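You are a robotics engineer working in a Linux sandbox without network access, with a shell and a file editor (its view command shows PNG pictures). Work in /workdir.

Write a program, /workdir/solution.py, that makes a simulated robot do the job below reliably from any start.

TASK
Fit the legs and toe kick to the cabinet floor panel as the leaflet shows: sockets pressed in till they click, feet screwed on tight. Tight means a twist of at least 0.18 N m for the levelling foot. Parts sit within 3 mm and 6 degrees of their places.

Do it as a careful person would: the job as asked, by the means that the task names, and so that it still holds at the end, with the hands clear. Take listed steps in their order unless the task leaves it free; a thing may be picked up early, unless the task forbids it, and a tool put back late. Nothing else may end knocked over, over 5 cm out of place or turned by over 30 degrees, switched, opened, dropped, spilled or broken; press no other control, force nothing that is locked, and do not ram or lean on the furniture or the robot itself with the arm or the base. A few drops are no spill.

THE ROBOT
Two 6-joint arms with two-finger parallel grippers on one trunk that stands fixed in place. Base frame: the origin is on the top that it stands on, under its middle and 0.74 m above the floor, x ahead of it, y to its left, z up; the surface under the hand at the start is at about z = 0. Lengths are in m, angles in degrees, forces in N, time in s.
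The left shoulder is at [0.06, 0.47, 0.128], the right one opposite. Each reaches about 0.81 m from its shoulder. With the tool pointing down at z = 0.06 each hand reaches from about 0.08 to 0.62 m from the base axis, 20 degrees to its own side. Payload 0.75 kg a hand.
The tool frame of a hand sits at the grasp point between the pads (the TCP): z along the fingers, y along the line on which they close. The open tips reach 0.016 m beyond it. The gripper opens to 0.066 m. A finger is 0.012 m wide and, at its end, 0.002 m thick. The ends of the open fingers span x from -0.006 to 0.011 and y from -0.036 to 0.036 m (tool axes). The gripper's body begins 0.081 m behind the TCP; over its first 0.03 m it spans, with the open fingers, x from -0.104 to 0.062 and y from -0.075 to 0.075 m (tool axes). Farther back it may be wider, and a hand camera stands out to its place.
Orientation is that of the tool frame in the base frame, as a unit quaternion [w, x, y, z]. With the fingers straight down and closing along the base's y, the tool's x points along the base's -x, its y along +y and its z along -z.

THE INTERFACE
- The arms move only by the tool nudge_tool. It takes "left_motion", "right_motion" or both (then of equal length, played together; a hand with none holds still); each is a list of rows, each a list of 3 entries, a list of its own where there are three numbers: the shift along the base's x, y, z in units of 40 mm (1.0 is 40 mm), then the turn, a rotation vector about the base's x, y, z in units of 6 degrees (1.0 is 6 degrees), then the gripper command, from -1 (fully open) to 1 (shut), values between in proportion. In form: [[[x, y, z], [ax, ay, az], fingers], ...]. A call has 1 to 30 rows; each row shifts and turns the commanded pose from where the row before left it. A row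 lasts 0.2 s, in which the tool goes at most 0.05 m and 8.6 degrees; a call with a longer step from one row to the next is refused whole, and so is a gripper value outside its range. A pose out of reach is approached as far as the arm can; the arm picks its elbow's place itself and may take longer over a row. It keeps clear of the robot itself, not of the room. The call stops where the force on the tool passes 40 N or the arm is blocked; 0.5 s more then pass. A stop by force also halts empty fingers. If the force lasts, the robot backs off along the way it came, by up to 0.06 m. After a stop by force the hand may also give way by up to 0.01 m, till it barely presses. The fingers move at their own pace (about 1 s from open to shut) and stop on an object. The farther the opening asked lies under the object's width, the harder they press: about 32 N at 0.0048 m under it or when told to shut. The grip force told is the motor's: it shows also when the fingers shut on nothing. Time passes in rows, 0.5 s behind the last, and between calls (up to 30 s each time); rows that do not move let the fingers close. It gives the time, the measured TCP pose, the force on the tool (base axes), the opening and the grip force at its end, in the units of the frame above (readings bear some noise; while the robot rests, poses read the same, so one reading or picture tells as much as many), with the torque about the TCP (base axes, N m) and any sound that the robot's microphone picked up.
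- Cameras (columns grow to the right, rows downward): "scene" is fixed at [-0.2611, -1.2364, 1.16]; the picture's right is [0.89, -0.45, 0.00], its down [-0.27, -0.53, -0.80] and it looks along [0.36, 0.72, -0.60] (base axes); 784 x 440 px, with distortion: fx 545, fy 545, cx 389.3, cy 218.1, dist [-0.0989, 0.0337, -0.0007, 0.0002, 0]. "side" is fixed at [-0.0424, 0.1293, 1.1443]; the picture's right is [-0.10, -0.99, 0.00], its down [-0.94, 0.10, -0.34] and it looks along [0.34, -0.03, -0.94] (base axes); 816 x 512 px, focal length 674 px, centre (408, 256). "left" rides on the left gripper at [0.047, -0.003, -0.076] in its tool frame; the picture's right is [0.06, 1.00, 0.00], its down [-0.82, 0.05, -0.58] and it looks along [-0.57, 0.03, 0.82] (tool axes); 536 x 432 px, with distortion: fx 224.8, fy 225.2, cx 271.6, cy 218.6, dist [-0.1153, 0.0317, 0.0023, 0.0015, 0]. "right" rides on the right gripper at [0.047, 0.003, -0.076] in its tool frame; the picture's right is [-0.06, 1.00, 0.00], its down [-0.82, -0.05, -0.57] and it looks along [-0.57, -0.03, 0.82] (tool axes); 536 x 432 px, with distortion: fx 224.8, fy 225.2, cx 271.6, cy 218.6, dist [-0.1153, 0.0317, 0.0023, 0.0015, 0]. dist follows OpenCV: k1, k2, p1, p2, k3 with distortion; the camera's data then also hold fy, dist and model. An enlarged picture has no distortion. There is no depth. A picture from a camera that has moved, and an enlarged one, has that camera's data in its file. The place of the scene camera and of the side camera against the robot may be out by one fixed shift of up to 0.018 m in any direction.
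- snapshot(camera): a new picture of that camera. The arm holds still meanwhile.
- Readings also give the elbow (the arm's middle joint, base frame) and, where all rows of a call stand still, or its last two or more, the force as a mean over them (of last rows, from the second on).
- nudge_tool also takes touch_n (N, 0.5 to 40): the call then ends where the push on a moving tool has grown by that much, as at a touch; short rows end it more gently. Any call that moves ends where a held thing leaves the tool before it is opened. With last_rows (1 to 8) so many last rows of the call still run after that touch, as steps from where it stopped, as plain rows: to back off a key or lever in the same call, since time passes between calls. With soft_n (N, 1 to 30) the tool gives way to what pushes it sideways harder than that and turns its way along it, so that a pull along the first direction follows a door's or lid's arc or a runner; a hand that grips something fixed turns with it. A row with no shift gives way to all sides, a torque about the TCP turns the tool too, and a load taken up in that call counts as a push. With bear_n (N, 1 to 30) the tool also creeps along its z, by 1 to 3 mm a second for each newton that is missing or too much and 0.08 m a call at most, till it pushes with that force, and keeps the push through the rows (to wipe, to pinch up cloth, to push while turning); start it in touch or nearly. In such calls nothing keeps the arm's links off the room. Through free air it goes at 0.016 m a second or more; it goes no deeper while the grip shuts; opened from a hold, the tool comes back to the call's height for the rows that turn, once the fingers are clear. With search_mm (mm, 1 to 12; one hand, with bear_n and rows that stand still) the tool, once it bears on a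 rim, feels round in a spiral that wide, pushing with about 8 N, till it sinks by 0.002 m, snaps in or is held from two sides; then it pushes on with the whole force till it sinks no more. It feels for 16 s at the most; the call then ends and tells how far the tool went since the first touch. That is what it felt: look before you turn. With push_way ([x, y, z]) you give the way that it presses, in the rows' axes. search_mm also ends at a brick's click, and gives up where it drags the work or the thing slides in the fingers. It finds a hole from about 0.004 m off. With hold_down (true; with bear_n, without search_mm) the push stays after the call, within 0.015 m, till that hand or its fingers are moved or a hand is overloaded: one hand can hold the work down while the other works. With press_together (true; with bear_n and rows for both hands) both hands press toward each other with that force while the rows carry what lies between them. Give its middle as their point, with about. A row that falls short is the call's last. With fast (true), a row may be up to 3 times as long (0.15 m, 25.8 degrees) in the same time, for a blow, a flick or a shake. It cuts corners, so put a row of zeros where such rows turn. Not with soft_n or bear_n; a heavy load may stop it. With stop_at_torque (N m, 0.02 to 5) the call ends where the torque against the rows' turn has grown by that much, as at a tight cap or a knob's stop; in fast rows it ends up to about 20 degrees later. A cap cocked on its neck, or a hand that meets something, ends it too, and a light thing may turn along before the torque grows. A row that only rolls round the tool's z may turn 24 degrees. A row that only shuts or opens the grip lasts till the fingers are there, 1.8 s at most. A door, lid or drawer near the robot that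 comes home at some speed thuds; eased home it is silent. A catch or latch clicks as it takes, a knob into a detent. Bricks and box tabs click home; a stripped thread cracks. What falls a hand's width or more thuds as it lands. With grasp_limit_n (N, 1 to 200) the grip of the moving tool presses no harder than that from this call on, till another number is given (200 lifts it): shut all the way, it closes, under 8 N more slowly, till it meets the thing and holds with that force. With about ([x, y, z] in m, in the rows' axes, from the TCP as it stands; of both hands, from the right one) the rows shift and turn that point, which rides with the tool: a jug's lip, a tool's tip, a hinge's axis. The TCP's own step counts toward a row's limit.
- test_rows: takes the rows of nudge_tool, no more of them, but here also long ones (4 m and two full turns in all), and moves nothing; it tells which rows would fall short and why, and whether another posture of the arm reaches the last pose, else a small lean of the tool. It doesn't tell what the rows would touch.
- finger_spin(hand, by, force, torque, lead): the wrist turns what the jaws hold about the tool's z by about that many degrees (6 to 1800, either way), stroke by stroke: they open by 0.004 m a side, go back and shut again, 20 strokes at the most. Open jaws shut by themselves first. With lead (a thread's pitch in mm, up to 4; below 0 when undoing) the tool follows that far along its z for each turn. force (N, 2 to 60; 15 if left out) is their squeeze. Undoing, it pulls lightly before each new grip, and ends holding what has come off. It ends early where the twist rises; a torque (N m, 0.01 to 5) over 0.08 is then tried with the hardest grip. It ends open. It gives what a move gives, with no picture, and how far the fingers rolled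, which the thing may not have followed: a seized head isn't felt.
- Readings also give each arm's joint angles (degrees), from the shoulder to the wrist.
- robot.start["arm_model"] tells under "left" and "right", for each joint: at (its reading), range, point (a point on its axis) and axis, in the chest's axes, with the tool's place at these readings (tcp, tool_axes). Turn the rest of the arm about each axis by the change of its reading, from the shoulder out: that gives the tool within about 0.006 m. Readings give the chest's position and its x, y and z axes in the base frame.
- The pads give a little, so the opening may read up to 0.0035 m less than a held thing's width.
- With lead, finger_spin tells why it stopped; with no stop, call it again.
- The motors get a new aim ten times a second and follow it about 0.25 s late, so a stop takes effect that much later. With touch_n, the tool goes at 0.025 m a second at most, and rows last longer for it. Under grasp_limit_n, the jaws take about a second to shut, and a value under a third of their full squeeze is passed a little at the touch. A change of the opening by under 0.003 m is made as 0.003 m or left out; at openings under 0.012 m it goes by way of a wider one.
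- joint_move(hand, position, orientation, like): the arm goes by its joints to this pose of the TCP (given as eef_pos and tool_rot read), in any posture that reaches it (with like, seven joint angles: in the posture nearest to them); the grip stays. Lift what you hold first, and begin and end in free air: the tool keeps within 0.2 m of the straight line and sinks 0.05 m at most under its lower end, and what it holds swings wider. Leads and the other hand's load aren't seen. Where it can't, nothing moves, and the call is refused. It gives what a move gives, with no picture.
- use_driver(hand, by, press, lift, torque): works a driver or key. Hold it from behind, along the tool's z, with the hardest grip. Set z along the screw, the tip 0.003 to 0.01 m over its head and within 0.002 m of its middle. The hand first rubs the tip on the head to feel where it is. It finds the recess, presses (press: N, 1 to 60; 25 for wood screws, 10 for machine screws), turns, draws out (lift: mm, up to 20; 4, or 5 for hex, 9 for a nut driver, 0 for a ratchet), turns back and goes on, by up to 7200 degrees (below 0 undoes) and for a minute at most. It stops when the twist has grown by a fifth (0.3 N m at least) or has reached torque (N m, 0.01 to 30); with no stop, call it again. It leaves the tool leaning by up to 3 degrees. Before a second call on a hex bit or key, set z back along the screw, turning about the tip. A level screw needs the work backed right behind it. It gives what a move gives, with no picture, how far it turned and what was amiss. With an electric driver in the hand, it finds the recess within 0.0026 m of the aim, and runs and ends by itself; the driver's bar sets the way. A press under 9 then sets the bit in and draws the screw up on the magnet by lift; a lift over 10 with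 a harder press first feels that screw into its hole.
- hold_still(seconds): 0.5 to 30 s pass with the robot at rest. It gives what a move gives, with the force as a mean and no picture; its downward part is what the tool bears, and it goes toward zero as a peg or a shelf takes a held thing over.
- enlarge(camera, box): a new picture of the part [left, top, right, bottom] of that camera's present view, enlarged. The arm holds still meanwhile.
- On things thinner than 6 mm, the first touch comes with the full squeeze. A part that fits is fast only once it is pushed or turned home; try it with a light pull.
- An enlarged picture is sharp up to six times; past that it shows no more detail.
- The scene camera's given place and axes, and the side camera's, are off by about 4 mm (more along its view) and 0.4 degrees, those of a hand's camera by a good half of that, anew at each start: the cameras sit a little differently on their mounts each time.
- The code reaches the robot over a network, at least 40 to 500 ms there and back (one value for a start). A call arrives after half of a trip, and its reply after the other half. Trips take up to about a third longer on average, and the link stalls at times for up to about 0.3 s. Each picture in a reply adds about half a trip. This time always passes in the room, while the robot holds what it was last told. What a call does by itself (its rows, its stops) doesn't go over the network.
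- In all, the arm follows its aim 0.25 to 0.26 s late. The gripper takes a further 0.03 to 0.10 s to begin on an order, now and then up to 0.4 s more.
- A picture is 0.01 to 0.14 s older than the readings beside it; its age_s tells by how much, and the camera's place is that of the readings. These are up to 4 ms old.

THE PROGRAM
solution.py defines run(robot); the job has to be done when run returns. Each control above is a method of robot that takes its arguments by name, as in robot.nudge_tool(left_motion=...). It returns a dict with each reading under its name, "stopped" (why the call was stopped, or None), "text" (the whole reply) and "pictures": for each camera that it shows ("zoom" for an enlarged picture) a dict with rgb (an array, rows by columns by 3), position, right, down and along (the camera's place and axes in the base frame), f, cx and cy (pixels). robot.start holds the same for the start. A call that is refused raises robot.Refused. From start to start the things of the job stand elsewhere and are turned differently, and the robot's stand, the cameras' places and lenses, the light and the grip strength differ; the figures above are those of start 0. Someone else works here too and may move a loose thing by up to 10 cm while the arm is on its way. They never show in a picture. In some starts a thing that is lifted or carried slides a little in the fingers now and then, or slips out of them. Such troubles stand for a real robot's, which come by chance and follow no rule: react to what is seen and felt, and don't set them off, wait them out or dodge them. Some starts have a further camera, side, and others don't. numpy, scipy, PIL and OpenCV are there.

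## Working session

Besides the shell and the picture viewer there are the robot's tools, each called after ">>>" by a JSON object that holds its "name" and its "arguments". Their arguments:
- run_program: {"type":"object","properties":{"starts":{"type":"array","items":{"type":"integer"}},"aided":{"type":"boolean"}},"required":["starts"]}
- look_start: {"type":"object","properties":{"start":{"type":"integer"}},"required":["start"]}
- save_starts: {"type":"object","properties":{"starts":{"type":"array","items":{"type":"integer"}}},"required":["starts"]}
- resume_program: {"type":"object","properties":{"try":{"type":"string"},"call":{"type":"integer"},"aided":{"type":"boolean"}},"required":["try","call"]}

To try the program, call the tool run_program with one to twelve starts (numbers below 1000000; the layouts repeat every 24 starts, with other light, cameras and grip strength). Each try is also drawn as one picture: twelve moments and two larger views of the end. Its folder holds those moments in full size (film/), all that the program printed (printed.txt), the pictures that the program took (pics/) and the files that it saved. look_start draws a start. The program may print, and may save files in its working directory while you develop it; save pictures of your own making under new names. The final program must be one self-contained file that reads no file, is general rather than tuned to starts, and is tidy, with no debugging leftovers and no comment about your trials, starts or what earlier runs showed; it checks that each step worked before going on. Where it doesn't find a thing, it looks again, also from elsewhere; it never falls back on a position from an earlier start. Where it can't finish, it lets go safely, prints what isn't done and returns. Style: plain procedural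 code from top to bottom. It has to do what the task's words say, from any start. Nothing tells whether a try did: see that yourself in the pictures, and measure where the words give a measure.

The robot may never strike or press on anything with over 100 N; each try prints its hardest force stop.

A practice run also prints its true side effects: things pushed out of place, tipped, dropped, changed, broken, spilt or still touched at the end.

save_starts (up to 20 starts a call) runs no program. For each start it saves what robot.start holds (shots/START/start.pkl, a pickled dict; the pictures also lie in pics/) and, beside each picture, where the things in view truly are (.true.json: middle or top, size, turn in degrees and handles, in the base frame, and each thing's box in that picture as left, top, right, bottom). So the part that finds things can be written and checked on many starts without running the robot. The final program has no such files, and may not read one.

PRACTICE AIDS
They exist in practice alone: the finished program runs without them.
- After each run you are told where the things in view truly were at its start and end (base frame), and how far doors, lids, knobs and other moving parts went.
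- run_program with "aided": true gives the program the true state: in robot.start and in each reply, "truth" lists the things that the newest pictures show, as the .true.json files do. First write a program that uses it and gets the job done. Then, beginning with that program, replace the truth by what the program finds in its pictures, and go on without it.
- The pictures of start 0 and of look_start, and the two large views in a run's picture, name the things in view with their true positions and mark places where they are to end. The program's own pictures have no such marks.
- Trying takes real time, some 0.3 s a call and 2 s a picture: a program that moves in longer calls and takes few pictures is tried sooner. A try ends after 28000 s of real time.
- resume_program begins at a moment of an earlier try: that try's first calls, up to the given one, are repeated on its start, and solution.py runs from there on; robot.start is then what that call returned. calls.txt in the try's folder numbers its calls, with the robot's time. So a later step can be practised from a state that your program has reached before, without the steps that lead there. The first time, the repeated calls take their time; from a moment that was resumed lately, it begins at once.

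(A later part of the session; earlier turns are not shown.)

```bash
cd /workdir && wc -l src/*.py && cat src/00_head.py src/80_handle.py
```

```text
   15 src/00_head.py
   58 src/10_geometry.py
   64 src/20_shapes.py
  133 src/30_parts.py
  117 src/40_fit.py
  253 src/50_arm.py
  100 src/60_search.py
  139 src/62_find.py
   54 src/65_calib.py
  182 src/70_plan.py
  181 src/75_survey.py
  402 src/80_handle.py
   87 src/90_main.py
 1785 total
"""Fits sockets, legs, clips, toe kick and feet to a cabinet floor panel, guided by the hand cameras."""

from functools import cache

import cv2
import numpy as np
from numpy.linalg import inv, norm
from scipy.optimize import least_squares
from scipy.spatial import ConvexHull
from scipy.spatial.transform import Rotation

MM = 0.001
DEG = np.pi / 180
UP = np.array([0.0, 0.0, 1.0])
FAINT_EDGE = 0.008


# ---------------------------------------------------------------- taking and letting go

def clear_of(thing, tool):
    """The pose of the tool, raised till its fingers are above the part."""
    top = corners_of(thing["kind"], thing["pose"])[:, 2].max()
    return raised(tool, top + 22 * MM - apply(tool, FINGERTIP * UP)[2])


def view_of(robot, world, arm, thing):
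    """An enlarged view of a part, with the parts round it marked as hiding it."""
    view = look(robot, arm, corners_of(thing["kind"], thing["pose"]))
    return view | {"blockers": view["blockers"] + blockers_near(world, thing["pose"], thing)}


def gripping(arm, thing):
    """Whether the fingers hold the part where they took it."""
    return abs(arm["gap"] + MM - thing["grasp"]["width"]) < 3 * MM


def holding(arm):
    """Whether the fingers still hold the part at all; it may have slid to where it is narrower."""
    return arm["gap"] > 3 * MM


def locate(robot, world, arm, thing, spread):
    """Measure where a part stands under the hand. Tells whether it is there; if not, it has to be found anew."""
    kind, guess = thing["kind"], levelled(thing["pose"])
    others = [guess @ pose(shift, turn * DEG) for turn in OTHER_TURNS.get(kind, (0,)) for shift in SHIFTS]
    frame = fit_close(view_of(robot, world, arm, thing), kind, guess, spread, others, STANDING)
    if frame is None:
        forget(world, thing)
        return False
    thing["pose"] = levelled(frame)
    return True


def locate_board(robot, world, arm, board, spread):
    """Like locate, but from the board's side: a view along it hardly tells where its ends are."""
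    guess = board["pose"] = levelled(board["pose"])
    tools = [facing(arm, apply(guess, 60 * MM * UP), 0, short, 0.26, roll)
             for short in (0.08, 0.16) for roll in range(-105, 106, 15)]
    for tool in sorted(safe_among(world, arm, tools), key=lambda tool: -abs(tool[:3, 1] @ guess[:3, 0]))[:2]:
        travel(robot, world, arm, tool, rest=3)
        view = view_of(robot, world, arm, board)
        frame, quality = fit_across(view, guess, spread)
        log('  across', round(quality, 2), difference(inv(guess) @ frame, pose()) / U6, round(eyes_seen(view, frame)), truth_near(frame, 'board') or '')  #dbg
        save(view, [(SHAPES["board"], frame)], 'across')  #dbg
        if quality > 0.8:
            board["pose"] = levelled(frame @ pose(46 * MM * UP), frame[2, 3])
            return True
    forget(world, board)
    return False


def note_snag(world, arm, thing):
    """Note that the part's grasp has failed, and that it may have been pushed."""
    world["snags"].append((arm["name"], thing["pose"] @ thing["grasp"]["tool"]))
    forget(world, thing)


def approach(robot, world, arm, thing, grasp):
    """Look at a part from above and bring the open fingers down round it. Tells whether they are there."""
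    def as_planned():
        return abs(yaw_of(inv(planned) @ thing["pose"])) < 50 * DEG

    planned, arm["opening"] = thing["pose"], grasp["opening"]
    thing.update(arm=arm, grasp=grasp)
    if thing["kind"] == "board" and not (locate_board(robot, world, arm, thing, STANDING) and as_planned()):
        return False
    if travel(robot, world, arm, drawn_in(arm, clear_of(thing, thing["pose"] @ grasp["tool"]))):
        if not (locate(robot, world, arm, thing, STANDING) and as_planned()):
            return False
        goal = thing["pose"] @ grasp["tool"]
        above = drawn_in(arm, clear_of(thing, goal))
        offset = difference(above, tool_of(arm))
        if norm(offset[:2]) > 4 * MM or norm(offset[3:]) > 5 * DEG:
            go_straight(robot, arm, above)
        if go_straight(robot, arm, goal) and settle(robot, arm, goal, FINGERTIP * UP, 1.2 * MM):
            return True
    note_snag(world, arm, thing)
    return False


def take(robot, world, arm, thing, grasp):
    """Grip a part. Tells whether it is in the hand."""
    if not approach(robot, world, arm, thing, grasp):
        return False
    set_fingers(robot, arm, 0)
    log('  gap', round(arm["gap"] / MM, 1), rel(tool_of(arm), thing["pose"] @ grasp["tool"]))  #dbg
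    if not gripping(arm, thing):
        set_fingers(robot, arm, grasp["opening"])
        note_snag(world, arm, thing)
        return False
    arm["load"], thing["hold"] = thing, inv(tool_of(arm)) @ thing["pose"]
    return True


def check_load(robot, world, arm):
    """Measure how the part sits in the hand, where it may have slid. Tells whether it was found there."""
    thing = arm["load"]
    thing["pose"] = tool_of(arm) @ thing["hold"]
    view, tool = view_of(robot, world, arm, thing), tool_of(arm)
    slides = [pose(shift) for shift in SHIFTS] + [pose(depth * MM * UP) for depth in (-7, 7, 14, 21)]
    slides += [turned(pose(), [0, turn * DEG, 0], FINGERTIP * UP) for turn in (12, -12, 25, -25)]
    others = [tool @ slide @ thing["hold"] for slide in slides]
    frame = fit_close(view, thing["kind"], tool @ thing["hold"], HELD, others, SLID)
    if frame is None or not holding(arm):
        return False
    thing["pose"], thing["hold"] = frame, inv(tool) @ frame
    return True


def inspect(robot, world, arm, thing):
    """Look where a part has stayed, and whether that is at a site. Tells whether it was seen."""
    if not (locate_board if thing["kind"] == "board" else locate)(robot, world, arm, thing, RELEASED):
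        return False
    thing["site"] = None
    if site_of(world, thing, 14 * MM) is not None:
        track_panel(robot, world, arm)
        thing["site"] = site_of(world, thing)
    thing["done"] &= thing["site"] is not None
    return True


def withdraw(robot, world, arm, thing):
    """Open the fingers, rise and inspect the part."""
    arm["load"] = None
    set_fingers(robot, arm, thing["grasp"]["opening"])
    go_straight(robot, arm, drawn_in(arm, clear_of(thing, tool_of(arm))), rest=2)
    return inspect(robot, world, arm, thing)


def let_go(robot, world, arm):
    thing = arm["load"]
    thing["pose"] = tool_of(arm) @ thing["hold"]
    return withdraw(robot, world, arm, thing)


def come_near(robot, world, arm, place, height):
    """Bring the held part roughly to this height over a place and measure there how it sits in the hand."""
    goal = drawn_in(arm, raised(place, height) @ inv(arm["load"]["hold"]))
    return go_straight(robot, arm, goal, rest=2) and check_load(robot, world, arm)


def hover(robot, arm, place, height):
    """Bring the held part exactly to this height over a place."""
    thing = arm["load"]
    goal = raised(place, height) @ inv(thing["hold"])
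    return (in_reach(arm, goal) and go_straight(robot, arm, goal)
            and settle(robot, arm, goal, thing["hold"][:3, 3], 2 * MM) and gripping(arm, thing))


def carry_over(robot, world, arm, place):
    """Take the held part to carrying height over a place. Tells whether it is still in the hand there."""
    thing = arm["load"]
    goal = ascent(arm, place @ inv(thing["hold"]), hand_points(0, thing))[-1]
    return travel(robot, world, arm, goal) and holding(arm)


def put_down(robot, world, arm, place):
    """Stand the held part on a free spot, or note that it has slipped out."""
    thing = arm["load"]
    if holding(arm) and carry_over(robot, world, arm, place) and come_near(robot, world, arm, place, 25 * MM):
        hover(robot, arm, place, 5 * MM)
    if holding(arm):
        go_straight(robot, arm, drawn_in(arm, raised(place, -2 * MM) @ inv(thing["hold"])), rest=2)
        log('  down', rel(tool_of(arm) @ thing["hold"], place))  #dbg
        let_go(robot, world, arm)
    else:
        thing["pose"], arm["load"] = tool_of(arm) @ thing["hold"], None
        set_fingers(robot, arm, WIDEST_GAP)
        forget(world, thing)
        checkpoint(world, 'dropped')  #dbg


def put_aside(robot, world, arm):
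    """Stand the held part on the free spot that is easiest to reach with it."""
    thing = arm["load"]
    grasp = thing["grasp"] | {"tool": inv(thing["hold"])}
    spots = [turn for spot in free_spots(world, thing["kind"])[:60] for turn in all_turns(thing["kind"], spot)]
    spots = sorted(spots, key=lambda spot: strain(arm, spot @ grasp["tool"], 30 * MM))[:12] + [thing["origin"]]
    put_down(robot, world, arm, min(spots, key=lambda spot: strain(arm, spot @ grasp["tool"], 30 * MM)
                                    + crowding(world, arm, thing, grasp, spot)))


# ---------------------------------------------------------------- pushing parts home

LIGHT_TOUCH = 4
FRICTION_READING = 3
FEELING_ROUND = [np.zeros(2)] * 2 + [0.6 * MM * np.sqrt(k) * rotation(2.4 * k * UP)[:2, 0] for k in range(1, 9)]


def step_down(robot, arm, goal, advance, freedom, force, mode):
    """Aim the held part lower by advance, and have it push straight down where it can't follow.

    goal: the tool's pose at the present height. freedom: the share of the advance that the part is expected to follow.
    force: what it pushes with now. In the modes "far" and "near" the wrist steers it over the goal, and when near the
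    shoulder alone lowers it, which hardly moves it sideways. In the mode "held" the wrist just bears the push.
    """
    joints, point, lower = joints_of(arm), arm["load"]["hold"][:3, 3], raised(goal, -advance * freedom)
    slopes = levers(arm, joints, point)[:, 2]
    give = -slopes / JOINT_STIFFNESS
    change = inverse(arm, lower) - joints
    if mode == "far":
        change += swung(arm, joints, goal, point)[0] - inverse(arm, goal)
    elif mode == "near":
        change = swung(arm, joints - np.eye(6)[1] * advance * freedom / slopes[1], lower, point)[0] - joints
    change += give * advance * (1 - freedom) / (give ** 2 @ JOINT_STIFFNESS)
    bearing = (give * max(force, 0) - arm["play"])[3:]
    change[3:] = change[3:] + bearing if mode == "held" else np.clip(change[3:], bearing - DEG, bearing + DEG)
    return urge(robot, arm, change)


def push_of(arm, reply):
    return reply.get(arm["name"] + "_mean force", reply[arm["name"] + "_ft_force"])[2] - FRICTION_READING


def insert(robot, arm, place):
    """Lead the held part down to its place, step by step, and press it home.

    Till it is guided it is only set down and tried, and felt round its place. From there on the hand follows it and
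    keeps it upright. Gives whether it has gone in and whether it is home, which a socket is only once it has clicked.
    """
    thing = arm["load"]
    hold, rules, arm["clicked"] = thing["hold"], FITS[thing["kind"]], False
    sinking = np.sign(inverse(arm, raised(tool_of(arm), -5 * MM)) - joints_of(arm))
    ahead = sinking * JOINT_PLAY * [0, 1, thing["kind"] != "socket", 0, 0, 0]
    reply = urge(robot, arm, (ahead - arm["play"]) * [1, 1, 1, 0, 0, 0])
    freedom, misses, stalls, stuck, home = 1.0, 0, 0, False, False
    for _ in range(70):
        x, y, z = (tool_of(arm) @ hold)[:3, 3]
        height, force = z - place[2, 3], push_of(arm, reply)
        above = height - rules["guided"] * MM
        home = arm["clicked"] if thing["kind"] == "socket" else height < 1.2 * MM and freedom < 0.2
        home |= stalls > 1 and height < rules["slack"] * MM
        if home or misses == len(FEELING_ROUND) or stalls > 1 or height < -4 * MM or not gripping(arm, thing):
            break
        trial = 0 if stuck else LIGHT_TOUCH if misses % 3 else rules["trial"]
        limit = rules["force"] * (1 + 0.3 * stalls) if above < 0 else trial
        mode = "held" if above < 0 or min(force, limit) > LIGHT_TOUCH else "near" if above < 7 * MM else "far"
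        spot = (x, y) if mode == "held" else place[:2, 3] + FEELING_ROUND[misses]
        compliance = levers(arm, joints_of(arm), hold[:3, 3])[:, 2] ** 2 @ (1 / JOINT_STIFFNESS)
        stride = 6 * MM if above > 10 * MM and freedom > 0.5 else 3 * MM
        most = max(6 * MM, 5 * compliance) if mode == "held" else stride
        advance = np.clip((limit - force) * compliance * (1 + freedom), -10 * MM if stuck else -3 * MM, most)
        reply = step_down(robot, arm, pose([*spot, z], matrix=place[:3, :3]) @ inv(hold), advance, freedom, force, mode)
        sunk = z - (tool_of(arm) @ hold)[2, 3]
        freedom = np.clip(sunk / max(advance, MM), 0, 1)
        stuck = sunk < 0.4 * MM and limit > 0 and push_of(arm, reply) > limit - 2
        misses += stuck and above > 0
        stalls += stuck and above < 0 or bool(reply["stopped"])
        log('    in', mode, rel(tool_of(arm) @ hold, place), np.array(reply.get(arm["name"] + "_mean force", 0)), arm["play"] / DEG, round(advance / MM, 1))  #dbg
    urge(robot, arm, -arm["play"])
    log('  inserted', thing["kind"], above < 0, home, round(height / MM, 1), 'misses', misses, 'force', round(force))  #dbg
    return above < 0 and gripping(arm, thing), home or arm["clicked"]


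def release(robot, world, arm, home):
    """Let go of a part that has gone in. It is done if it went home and is then seen on its seat."""
    thing = arm["load"]
    if let_go(robot, world, arm) and thing["site"] is not None:
        offset = off_seat(world, thing, thing["site"])
        thing["done"] = home and thing["kind"] != "foot" and offset[2] < 5 * MM
        log('  seated', thing["kind"], thing["site"], thing["done"], offset / U6, truth_near(thing["pose"], 'panel'))  #dbg
        if thing["done"]:
            thing["pose"] = displaced(thing["pose"], -offset)


def fit_part(robot, world, arm, site, like):
    """Carry the held part to a site and put it in, turned much like this pose; failing that, put it aside."""
    def place():
        return nearest_turn(thing["kind"], seat(world, thing["kind"], site), like)

    thing = arm["load"]
    touch = FITS[thing["kind"]]["touch"] * MM
    for _ in range(3):
        if not (carry_over(robot, world, arm, place()) and gripping(arm, thing) and track_panel(robot, world, arm)
                and come_near(robot, world, arm, place(), touch + 14 * MM)):
            break
        track_panel(robot, world, arm, search=False)
        if not hover(robot, arm, place(), touch + 4 * MM):
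            break
        checkpoint(world, 'over')  #dbg
        gone_in, home = insert(robot, arm, place())
        if gone_in:
            release(robot, world, arm, home)
            return
        if not gripping(arm, thing):
            break
    world["snags"].append((arm["name"], place() @ inv(thing["hold"])))
    log('  failed to fit')  #dbg
    put_aside(robot, world, arm)


def press_home(robot, world, arm, site):
    """Press the held part, which is in this site already, home and let go of it."""
    thing = arm["load"]
    track_panel(robot, world, arm, search=False)
    place = nearest_turn(thing["kind"], seat(world, thing["kind"], site), thing["pose"])
    release(robot, world, arm, insert(robot, arm, place)[1])


def press_again(robot, world, thing):
    """Grip a part that is in its site but not home, and press it once more."""
    cost, *way = plan(world, [thing], [thing["pose"]])
    if cost < np.inf and take(robot, world, way[0], thing, way[2]):
        press_home(robot, world, way[0], thing["site"])


def true_up(robot, world, thing):
    """Look whether a fitted part stands near the end of its play, and if so bring it back to the middle.

    Tells whether it was seen in its place and left alone.
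    """
    arm, grasp = thing["arm"], thing["grasp"]
    if thing["kind"] == "board" and not (inspect(robot, world, arm, thing) and thing["done"]):
        return False
    travel(robot, world, arm, drawn_in(arm, clear_of(thing, thing["pose"] @ grasp["tool"])), rest=3)
    track_panel(robot, world, arm)
    if not locate(robot, world, arm, thing, RELEASED):
        return False
    log('centre', thing["kind"], thing["site"], off_seat(world, thing, thing["site"]) / U6, truth_near(thing["pose"], thing["kind"]), truth_near(thing["pose"], 'socket'))  #dbg
    if norm(off_seat(world, thing, thing["site"])[:2]) < 2 * MM:
        return True
    if take(robot, world, arm, thing, grasp):
        if check_load(robot, world, arm):
            track_panel(robot, world, arm, search=False)
            log('  held', off_seat(world, thing, thing["site"]) / U6)  #dbg
            settle(robot, arm, centred(world, thing, thing["site"]) @ inv(thing["hold"]), FINGERTIP * UP, 0.7 * MM)
        let_go(robot, world, arm)
    return False


# ---------------------------------------------------------------- screwing the feet on

SNUG_TWIST = 0.3
TIGHT_TWIST = 0.65


def twist_of(arm, reply):
    """The torque with which the wrist's last joint turns clockwise; its friction adds some 0.15 N m."""
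    return -tool_of(arm)[:3, 2] @ reply[arm["name"] + "_ft_torque"]


def stroke(robot, arm, path):
    """Turn the gripped foot along these joint angles, slowly once snug. Gives the steps made and if it is tight."""
    made, slow = 0, 0
    while made < len(path) - 1:
        if slow:
            goal = joints_of(arm) + (path[made + 1] - path[made]) / 4
            reply = move(robot, arm, [goal], rest=2)
        else:
            reply = move(robot, arm, path[made + 1:], rest=2, stop_at_torque=0.25)
        before, made = made, max(made, int(np.argmin(norm(np.array(path) - joints_of(arm), axis=1))))
        twist = twist_of(arm, reply)
        log('    turn', made, round(twist, 2), slow, np.array(reply[arm["name"] + "_ft_force"]), rel(tool_of(arm), forward(arm, path[made])))  #dbg
        if twist > TIGHT_TWIST:
            return made, True
        slow = 2 if reply["stopped"] or twist > SNUG_TWIST else max(slow - 1, 0)
        if not slow and not reply["stopped"] and before == made == len(path) - 2:
            break
    return made, False


def screw_tight(robot, world, foot):
    """Screw a foot that sits on its stud down, stroke by stroke. It is done once it is tight and seen to be down."""
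    way = plan_strokes(world, foot)
    if way is None:
        return
    arm, grasp, turns = way
    log('strokes', arm["name"], round(tilt_of(grasp["tool"]) / DEG), len(turns) * 8)  #dbg
    pace, at = (3, 0) if tilt_of(grasp["tool"]) < DEG else (1, len(turns) // 2)
    foot["pose"] = pose(foot["pose"][:3, 3], turns[at])
    if not approach(robot, world, arm, foot, grasp):
        return
    # A foot whose leg leans far in its socket is turned nearer to the upright.
    lean = off_seat(world, foot, foot["site"])[:2]
    x, y = foot["pose"][:2, 3] - lean * (1 - 3 * MM / max(norm(lean), 3 * MM))
    height = foot["pose"][2, 3]
    lowest = seat(world, "foot", foot["site"])[2, 3] - THREAD_LENGTH
    turns_made, tight = 0.0, False
    while not tight and turns_made < 2 * np.pi * (THREAD_LENGTH / THREAD_PITCH + 1.5):
        level = [pose([x, y, height], turn) @ grasp["tool"] for turn in turns]
        if at:
            move(robot, arm, [inverse(arm, tool) for tool in level[:at:pace][::-1]], pace, rest=2)
            settle(robot, arm, level[0], FINGERTIP * UP, 1.2 * MM)
        set_fingers(robot, arm, 0)
        log('  regrip', round(arm["gap"] / MM, 1), round(turns_made / DEG), rel(tool_of(arm), level[0]))  #dbg
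        if not gripping(arm, foot):
            break
        leads = THREAD_PITCH * (turns[0] - turns) / (2 * np.pi)
        helix = [inverse(arm, raised(tool, -lead - 1.5 * MM)) for tool, lead in zip(level, leads)]
        at, tight = stroke(robot, arm, helix)
        turns_made += max(turns[0] - turns[at], 20 * DEG)
        height = max(height - leads[at], lowest)
        set_fingers(robot, arm, WIDEST_GAP)
    foot["pose"] = pose([x, y, height], turns[at])
    if withdraw(robot, world, arm, foot) and foot["site"] is not None:
        foot["done"] = tight and off_seat(world, foot, foot["site"])[2] < 3.5 * MM - THREAD_LENGTH
        log('  screwed', tight, round(turns_made / DEG), round((foot["pose"][2, 3] - lowest) / MM, 1), foot["done"], truth_near(foot["pose"], 'panel'))  #dbg
```

```bash
cd /workdir && cat src/10_geometry.py src/20_shapes.py src/30_parts.py src/40_fit.py
```

```text
# ---------------------------------------------------------------- poses (4 x 4 matrices, metres)

def rotation(vector):
    return cv2.Rodrigues(np.asarray(vector, float))[0]


def pose(position=(0, 0, 0), yaw=0.0, matrix=None):
    result = np.eye(4)
    result[:3, :3] = rotation([0, 0, yaw]) if matrix is None else matrix
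    result[:3, 3] = position
    return result


def apply(frame, points):
    return np.asarray(points, float) @ frame[:3, :3].T + frame[:3, 3]


def difference(to, start):
    """Shift and rotation vector, in base axes, that lead from one pose to another."""
    turn = Rotation.from_matrix(to[:3, :3] @ start[:3, :3].T).as_rotvec()
    return np.r_[to[:3, 3] - start[:3, 3], turn]


def displaced(frame, step):
    return pose(frame[:3, 3] + step[:3], matrix=rotation(step[3:]) @ frame[:3, :3])


def raised(frame, height):
    return pose([0, 0, height]) @ frame


def turned(frame, vector, about):
    """The pose rotated by a rotation vector about a point of the base frame."""
    matrix = rotation(vector)
    return pose(about - matrix @ about, matrix=matrix) @ frame


def yaw_of(frame):
    return np.arctan2(frame[1, 0] - frame[0, 1], frame[0, 0] + frame[1, 1])


def tilt_of(frame):
    return np.arccos(min(1.0, abs(frame[2, 2])))


def levelled(frame, height=None):
    x, y, z = frame[:3, 3]
    return pose([x, y, z if height is None else height], yaw_of(frame))


def wrapped(angle, period=2 * np.pi):
    return (angle + period / 2) % period - period / 2


def spacing(one, other):
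    return norm(one[:2, 3] - other[:2, 3])


# ---------------------------------------------------------------- shapes (given in millimetres)

def rectangle(width, depth, z, chamfer=0.0, centre=(0, 0)):
    x, y, c = width / 2, depth / 2, chamfer
    corners = [(x, -y), (x, y), (-x, y), (-x, -y)]
    if chamfer:
        corners = [(x, c - y), (x, y - c), (x - c, y), (c - x, y),
                   (-x, y - c), (-x, c - y), (c - x, -y), (x - c, -y)]
    return np.c_[np.add(corners, centre), np.full(len(corners), z)] * MM


def circle(diameter, z, centre=(0, 0), sides=32):
    angles = np.arange(sides) * 2 * np.pi / sides
    return np.c_[diameter / 2 * np.c_[np.cos(angles), np.sin(angles)] + centre, np.full(sides, z)] * MM


def solid(*outlines):
    """The convex body round these outlines: its corners, faces and edges.

    An edge is (start, end, normals of its two faces, whether it shows between two visible faces).
    """
    hull = ConvexHull(np.concatenate(outlines))
    edges = []
    for i, neighbours in enumerate(hull.neighbors):
        for k, j in enumerate(neighbours):
            one, other = hull.equations[i, :3], hull.equations[j, :3]
            if i < j and one @ other < 0.9999:
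                edges.append((*hull.points[np.delete(hull.simplices[i], k)], one, other, one @ other < 0.85))
    return {"corners": hull.points, "faces": np.unique(hull.equations.round(6), axis=0), "edges": edges}


def block(width, depth, bottom, top, chamfer=0.0, centre=(0, 0)):
    return solid(*(rectangle(width, depth, z, chamfer, centre) for z in (bottom, top)))


def cylinder(diameter, bottom, top, centre=(0, 0), sides=32):
    return solid(*(circle(diameter, z, centre, sides) for z in (bottom, top)))


def rim(outline):
    """The edges of an opening in a face that looks up."""
    return [(a, b, UP, UP, True) for a, b in zip(outline, np.roll(outline, -1, axis=0))]


def shape(solids, openings=(), step=2.0):
    """Solids and sample points along their edges, about one step apart."""
    samples = []
    for a, b, one, other, sharp in [edge for body in solids for edge in body["edges"]] + list(openings):
        count = max(1, round(norm(b - a) / (step * MM)))
        for share in (np.arange(count) + 0.5) / count:
            samples.append(np.r_[a + share * (b - a), (b - a) / norm(b - a), one, other, sharp])
    return {"solids": solids, "samples": np.array(samples)}


def joined(members):
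    """One shape made of several, each given with its pose."""
    solids, samples = [], []
    for model, frame in members:
        solids += [{"faces": body["faces"] @ inv(frame)} for body in model["solids"]]
        own = model["samples"]
        samples.append(np.c_[apply(frame, own[:, :3]), own[:, 3:12] @ np.kron(np.eye(3), frame[:3, :3].T), own[:, 12]])
    return {"solids": solids, "samples": np.concatenate(samples)}


# ---------------------------------------------------------------- the things of the job

PANEL_TOP = 18 * MM
SITES = [(-125, 12), (125, 12), (-125, -98), (125, -98)]
HOLES = [(x + dx, y + dy) for x, y in SITES for dx in (-16, 16) for dy in (-16, 16)]
EYES = [(-125, -19.3), (125, -19.3)]

SHAPES = {
    "panel": shape([block(340, 280, 0, 18)],
                   [edge for hole in HOLES for edge in rim(circle(8.3, 18, hole, 12))], step=5),
    "socket": shape([solid(rectangle(56, 56, 9.5, 6), rectangle(56, 56, 14.5, 6), rectangle(54, 54, 15.5, 5.4)),
                     cylinder(52.6, 15.5, 35)], rim(rectangle(34, 34, 35))),
    "leg": shape([solid(rectangle(24, 24, 0, 1.2), rectangle(30, 30, 3, 3), rectangle(30, 30, 65, 3),
                        rectangle(28, 28, 66, 2.4)), solid(circle(25.7, 66), circle(25.7, 86), circle(23, 88))]),
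    "clip": shape([block(40, 40, 0, 14), block(14, 24.5, 0, 7.3, centre=(0, 32.25)),
                   solid(circle(7.8, 7.3, (0, 38), 12), circle(7.8, 24, (0, 38), 12), circle(3, 30, (0, 38), 12))],
                  rim(rectangle(31, 31, 14))),
    "foot": shape([solid(circle(53, 25), circle(53, 35), circle(51, 36)), cylinder(35, 0, 25)]),
    "board": shape([block(340, 16, 0, 92)] + [cylinder(17.8, 38, 53, eye, 16) for eye in EYES]
                   + [block(40, 1.5, 35, 54.5, centre=(x, -8.75)) for x, _ in EYES],
                   [edge for eye in EYES for edge in rim(circle(9.5, 53, eye, 12))], step=3),
    "leaflet": shape([solid(rectangle(160, 430, 0, centre=(80, 0)), rectangle(10, 430, 270, centre=(150, 0)))],
                     step=20),
    "pole": shape([cylinder(120, 0, 45, sides=12), cylinder(76, 45, 600, sides=12)], step=20),
    "pedestal": shape([cylinder(210, 0, 25, sides=12), cylinder(185, 25, 110, sides=12),
                       cylinder(145, 110, 300, sides=12)], step=20),
}
PARTS = {"socket": 4, "leg": 4, "clip": 2, "board": 1, "foot": 4}
TURNS_ALIKE = {"socket": 4, "leg": 4, "clip": 1, "board": 1, "foot": 8}

# The ways to grip each part (mm and degrees): the spot between the fingertips, the width there, the opening to come
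# with and the headings that the hand may have. A part is fitted in the first; the second gets it out of a tight corner.
ANY_HEADING = range(0, 360, 45)
GRIPS = {
    "socket": [((0, 0, 22), 52, 66, ANY_HEADING)],
    "leg": [((0, 0, 50), 30, 54, (0, 90, 180, 270)), ((0, 0, 73), 25.7, 44, ANY_HEADING)],
    "clip": [((0, 0, 6), 40, 60, (90, 270)), ((0, 38, 17), 7.8, 28, ANY_HEADING)],
    "board": [((0, 0, 70), 16, 46, (0, 180))],
    "foot": [((0, 0, 27), 52, 66, ANY_HEADING)],
}

# For each part (mm and N): its height over the panel's top when it is pushed home; how far above that it may first
# touch, is guided, and may seem to be when it will go no deeper; how far aside it may seem to lean at its site; how
# hard it is tried till it is guided and how hard it is pressed. A foot is screwed on from there.
FITS = {
    "socket": {"seat": -9, "touch": 9, "guided": 7.7, "slack": 1.2, "aside": 6.5, "trial": 11, "force": 33},
    "leg": {"seat": 6, "touch": 20, "guided": 14, "slack": 2.5, "aside": 10, "trial": 9, "force": 25},
    "clip": {"seat": 26, "touch": 68, "guided": 43, "slack": 2.5, "aside": 9, "trial": 4, "force": 14},
    "board": {"seat": 0, "touch": 17.5, "guided": 9, "slack": 4, "aside": 6.5, "trial": 4, "force": 14},
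    "foot": {"seat": 81, "touch": 13, "guided": 10, "slack": 2.5, "aside": 12, "trial": 4, "force": 8},
}
THREAD_PITCH = 3 * MM
THREAD_LENGTH = 9 * MM

HAND_BODY = [block(54, 152, -104, -73), block(56, 50, -138, -86, centre=(-85, 0)),
             block(26, 26, -100, -72, centre=(52, 0)), block(68, 68, -200, -104)]


def fingers(gap):
    """The two fingers in the tool's frame."""
    inner = gap / MM / 2
    return [solid(rectangle(13, 2, 16, centre=(0, side * (inner + 1))),
                  *(rectangle(60, 22, z, centre=(0, side * (inner + 23))) for z in (-52, -80))) for side in (-1, 1)]


def corners_of(kind, frame):
    return apply(frame, np.concatenate([body["corners"] for body in SHAPES[kind]["solids"]]))


def of_kind(world, kind):
    return [thing for thing in world["things"] if thing["kind"] == kind]


def all_but(world, *spared):
    return [thing for thing in world["things"] if all(thing is not own for own in spared)]


def distance_to(points, things):
    """For each point about how far it is from the nearest of these things; below zero inside one."""
    nearest = np.full(len(points), np.inf)
    for thing in things:
        local = apply(inv(thing["pose"]), points)
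        for body in SHAPES[thing["kind"]]["solids"]:
            nearest = np.minimum(nearest, (local @ body["faces"][:, :3].T + body["faces"][:, 3]).max(axis=1))
    return nearest


def over_panel(world, frame):
    return distance_to([[*frame[:2, 3], PANEL_TOP / 2]], [world["panel"]])[0] < 0


def nearest_turn(kind, frame, like):
    """Of the poses in which a part looks the same, the one that is turned most like another."""
    turn = yaw_of(inv(like) @ frame)
    period = 2 * np.pi / TURNS_ALIKE[kind]
    return frame @ pose(yaw=(0 if kind == "foot" else wrapped(turn, period)) - turn)


def all_turns(kind, frame):
    return [frame @ pose(yaw=turn) for turn in np.linspace(0, 2 * np.pi, TURNS_ALIKE[kind], endpoint=False)]


def seat(world, kind, site):
    """The pose of a part that is pushed home at this site. The first two sites are those of the front legs."""
    x, y = (0, 69.3) if kind == "board" else SITES[site]
    return world["panel"]["pose"] @ pose([x * MM, y * MM, PANEL_TOP + FITS[kind]["seat"] * MM])


def free_sites(world, kind):
    return [site for site in range(PARTS[kind]) if all(thing["site"] != site for thing in of_kind(world, kind))]


def off_seat(world, thing, site):
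    """The shift and turn by which a part is off its seat at this site."""
    return difference(thing["pose"], nearest_turn(thing["kind"], seat(world, thing["kind"], site), thing["pose"]))


def centred(world, thing, site):
    """The part's pose, shifted and turned to its seat at this site, as seen from above."""
    return displaced(thing["pose"], -off_seat(world, thing, site) * [1, 1, 0, 0, 0, 1])


def site_of(world, thing, margin=0.0):
    """The site at which a part has gone in, or None."""
    kind, frame = thing["kind"], thing["pose"]
    for site in range(PARTS[kind]):
        shifts = corners_of(kind, frame) - corners_of(kind, centred(world, thing, site))
        sunk = off_seat(world, thing, site)[2] < FITS[kind]["guided"] * MM
        if sunk and norm(shifts, axis=1).max() < FITS[kind]["aside"] * MM + margin and tilt_of(frame) < 8 * DEG:
            return site
    return None


# ---------------------------------------------------------------- fitting shapes to pictures

def slopes_of(view):
    """The picture's gradients along its columns and its rows."""
    tone = cv2.GaussianBlur(np.sqrt(view["rgb"].astype(np.float32) / 255), (0, 0), 0.8)
    return [cv2.Sobel(tone, cv2.CV_32F, *axis, scale=1 / 8) for axis in ((1, 0), (0, 1))]


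def project(view, points):
    """Pixels and depths of points of the base frame."""
    local = (points - view["camera"][:3, 3]) @ view["camera"][:3, :3]
    depth = np.maximum(local[..., 2], 1e-3)
    return local[..., :2] / depth[..., None] * view["f"] + view["centre"], depth


def on_plane(view, pixels, z):
    """The points at height z that these pixels show."""
    pixels = np.atleast_2d(pixels)
    rays = np.c_[(pixels - view["centre"]) / view["f"], np.ones(len(pixels))] @ view["camera"][:3, :3].T
    eye = view["camera"][:3, 3]
    return eye + rays * ((z - eye[2]) / np.minimum(rays[:, 2], -1e-3))[:, None]


def inside_picture(view, pixels, border=2):
    height, width = view["rgb"].shape[:2]
    return np.all((pixels >= border) & (pixels <= [width - 1 - border, height - 1 - border]), axis=-1)


def hidden(points, eye, solids, frame, margin):
    """Which points the solids, placed at frame and grown by margin, hide from the eye."""
    points, eye = apply(inv(frame), points), apply(inv(frame), eye)
    result = np.zeros(len(points), bool)
    for body in solids:
        normals = body["faces"][:, :3]
        rate = (points - eye) @ normals.T
        share = (margin - body["faces"][:, 3] - normals @ eye) / np.where(rate == 0, 1e-12, rate)
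        enter = np.where(rate < 0, share, 0).max(axis=1)
        result |= enter < np.minimum(np.where(rate >= 0, share, 1).min(axis=1), 1)
    return result


def visible_edges(view, model, frame, blockers=()):
    """The model's edge samples that the view shows: points and directions in the model's frame."""
    samples, eye = model["samples"], view["camera"][:3, 3]
    towards = apply(inv(frame), eye) - samples[:, :3]
    one, other = (np.sum(samples[:, k:k + 3] * towards, axis=1) > 0 for k in (6, 9))
    samples = samples[(one != other) | (one & (samples[:, 12] > 0))]
    samples = samples[inside_picture(view, project(view, apply(frame, samples[:, :3]))[0])]
    for solids, place, margin in [(model["solids"], frame, -0.2 * MM), *view["blockers"], *blockers]:
        samples = samples[~hidden(apply(frame, samples[:, :3]), eye, solids, place, margin)]
    return samples[:, :6]


def on_outline(view, model, frame, samples):
    """Those samples behind which nothing more of the model lies, unless they are too few."""
    eye = view["camera"][:3, 3]
    beyond = eye + 3 * (apply(frame, samples[:, :3]) - eye)
    outer = ~hidden(beyond, eye, model["solids"], frame, -0.3 * MM)
    return samples[outer] if outer.sum() > 20 else samples


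def edge_offsets(view, samples, frame, reach):
    """For each sample, the likeliest edge across it within reach (m).

    Gives the offsets (pixels), their trust (0 to 1) and how they change with the pose.
    """
    points = apply(frame, samples[:, :3])
    pixels, depth = project(view, points)
    along = project(view, points + samples[:, 3:] @ frame[:3, :3].T * 1e-4)[0] - pixels
    normals = along[:, ::-1] * [1, -1] / np.maximum(norm(along, axis=1), 1e-9)[:, None]
    width = np.clip(reach * view["f"] / depth, 1.5, 40)[:, None]
    steps = np.arange(-np.ceil(width.max()) - 1, np.ceil(width.max()) + 1.1, 0.5)
    grid = (pixels[:, None] + steps[None, :, None] * normals[:, None]).astype(np.float32)
    gx, gy = (cv2.remap(slope, grid, None, cv2.INTER_LINEAR) for slope in view["slopes"])
    nx, ny = normals[:, 0, None, None], normals[:, 1, None, None]
    across, beside = norm(gx * nx + gy * ny, axis=2), norm(gx * ny - gy * nx, axis=2)
    middle = across[:, 1:-1]
    peak = (middle > across[:, :-2]) & (middle >= across[:, 2:]) & (np.abs(steps[1:-1]) <= width)
    strength = np.maximum(middle - 1.5 * beside[:, 1:-1], 0) ** 2
    trust = peak * strength / (strength + (FAINT_EDGE * max(1, reach / (1.5 * MM))) ** 2)
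    best = np.argmax(trust * (1 - 0.6 * (steps[1:-1] / width) ** 2).clip(0), axis=1)
    rows = np.arange(len(samples))
    before, at, after = (across[rows, best + k] for k in range(3))
    offsets = steps[best + 1] + 0.25 * (before - after) / np.minimum(before - 2 * at + after, -1e-9)
    slant = np.sum(normals * (pixels - view["centre"]), axis=1) / view["f"]
    pull = np.c_[normals, -slant] @ view["camera"][:3, :3].T * (view["f"] / depth)[:, None]
    trust = trust[rows, best]
    return np.where(trust > 0, offsets, 0), trust, np.c_[pull, np.cross(points - frame[:3, 3], pull)], width[:, 0]


def fit(views, model, guess, spread, reach, blockers=()):
    """Refine a pose by the edges in the views.

    spread: how far the guess may be out in x, y, z (m) and about them (rad); reach: how far to
    look for edges at first (m). Gives the pose and the share of its edges that were found.
    """
    views = [view | {"slopes": slopes_of(view)} for view in views]
    frame, prior, share = guess, np.diag(1 / np.square(spread)), 0.0
    for round_, span in enumerate(np.geomspace(reach, 0.4 * MM, 9)):
        if round_ % 3 == 0:
            shown = [(view, visible_edges(view, model, frame, blockers)) for view in views]
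            shown = [(view, on_outline(view, model, frame, samples) if span > 3.5 * MM else samples)
                     for view, samples in shown if len(samples) > 8]
        if not shown:
            return guess, 0.0
        offsets, trust, slopes, width = (np.concatenate(column) for column in zip(
            *[edge_offsets(view, samples, frame, span) for view, samples in shown]))
        step, noise = np.zeros(6), np.maximum(width / 2.5, 0.5)
        for _ in range(4):
            weights = trust / (1 + ((offsets - slopes @ step) / noise) ** 2) ** 2 / (3 * noise) ** 2
            information = prior + slopes.T @ (slopes * weights[:, None])
            step = np.linalg.solve(information, slopes.T @ (weights * offsets) + prior @ difference(guess, frame))
        frame = displaced(frame, step)
        share = np.mean(trust * (np.abs(offsets - slopes @ step) < 0.7 * width))
    return frame, share
```

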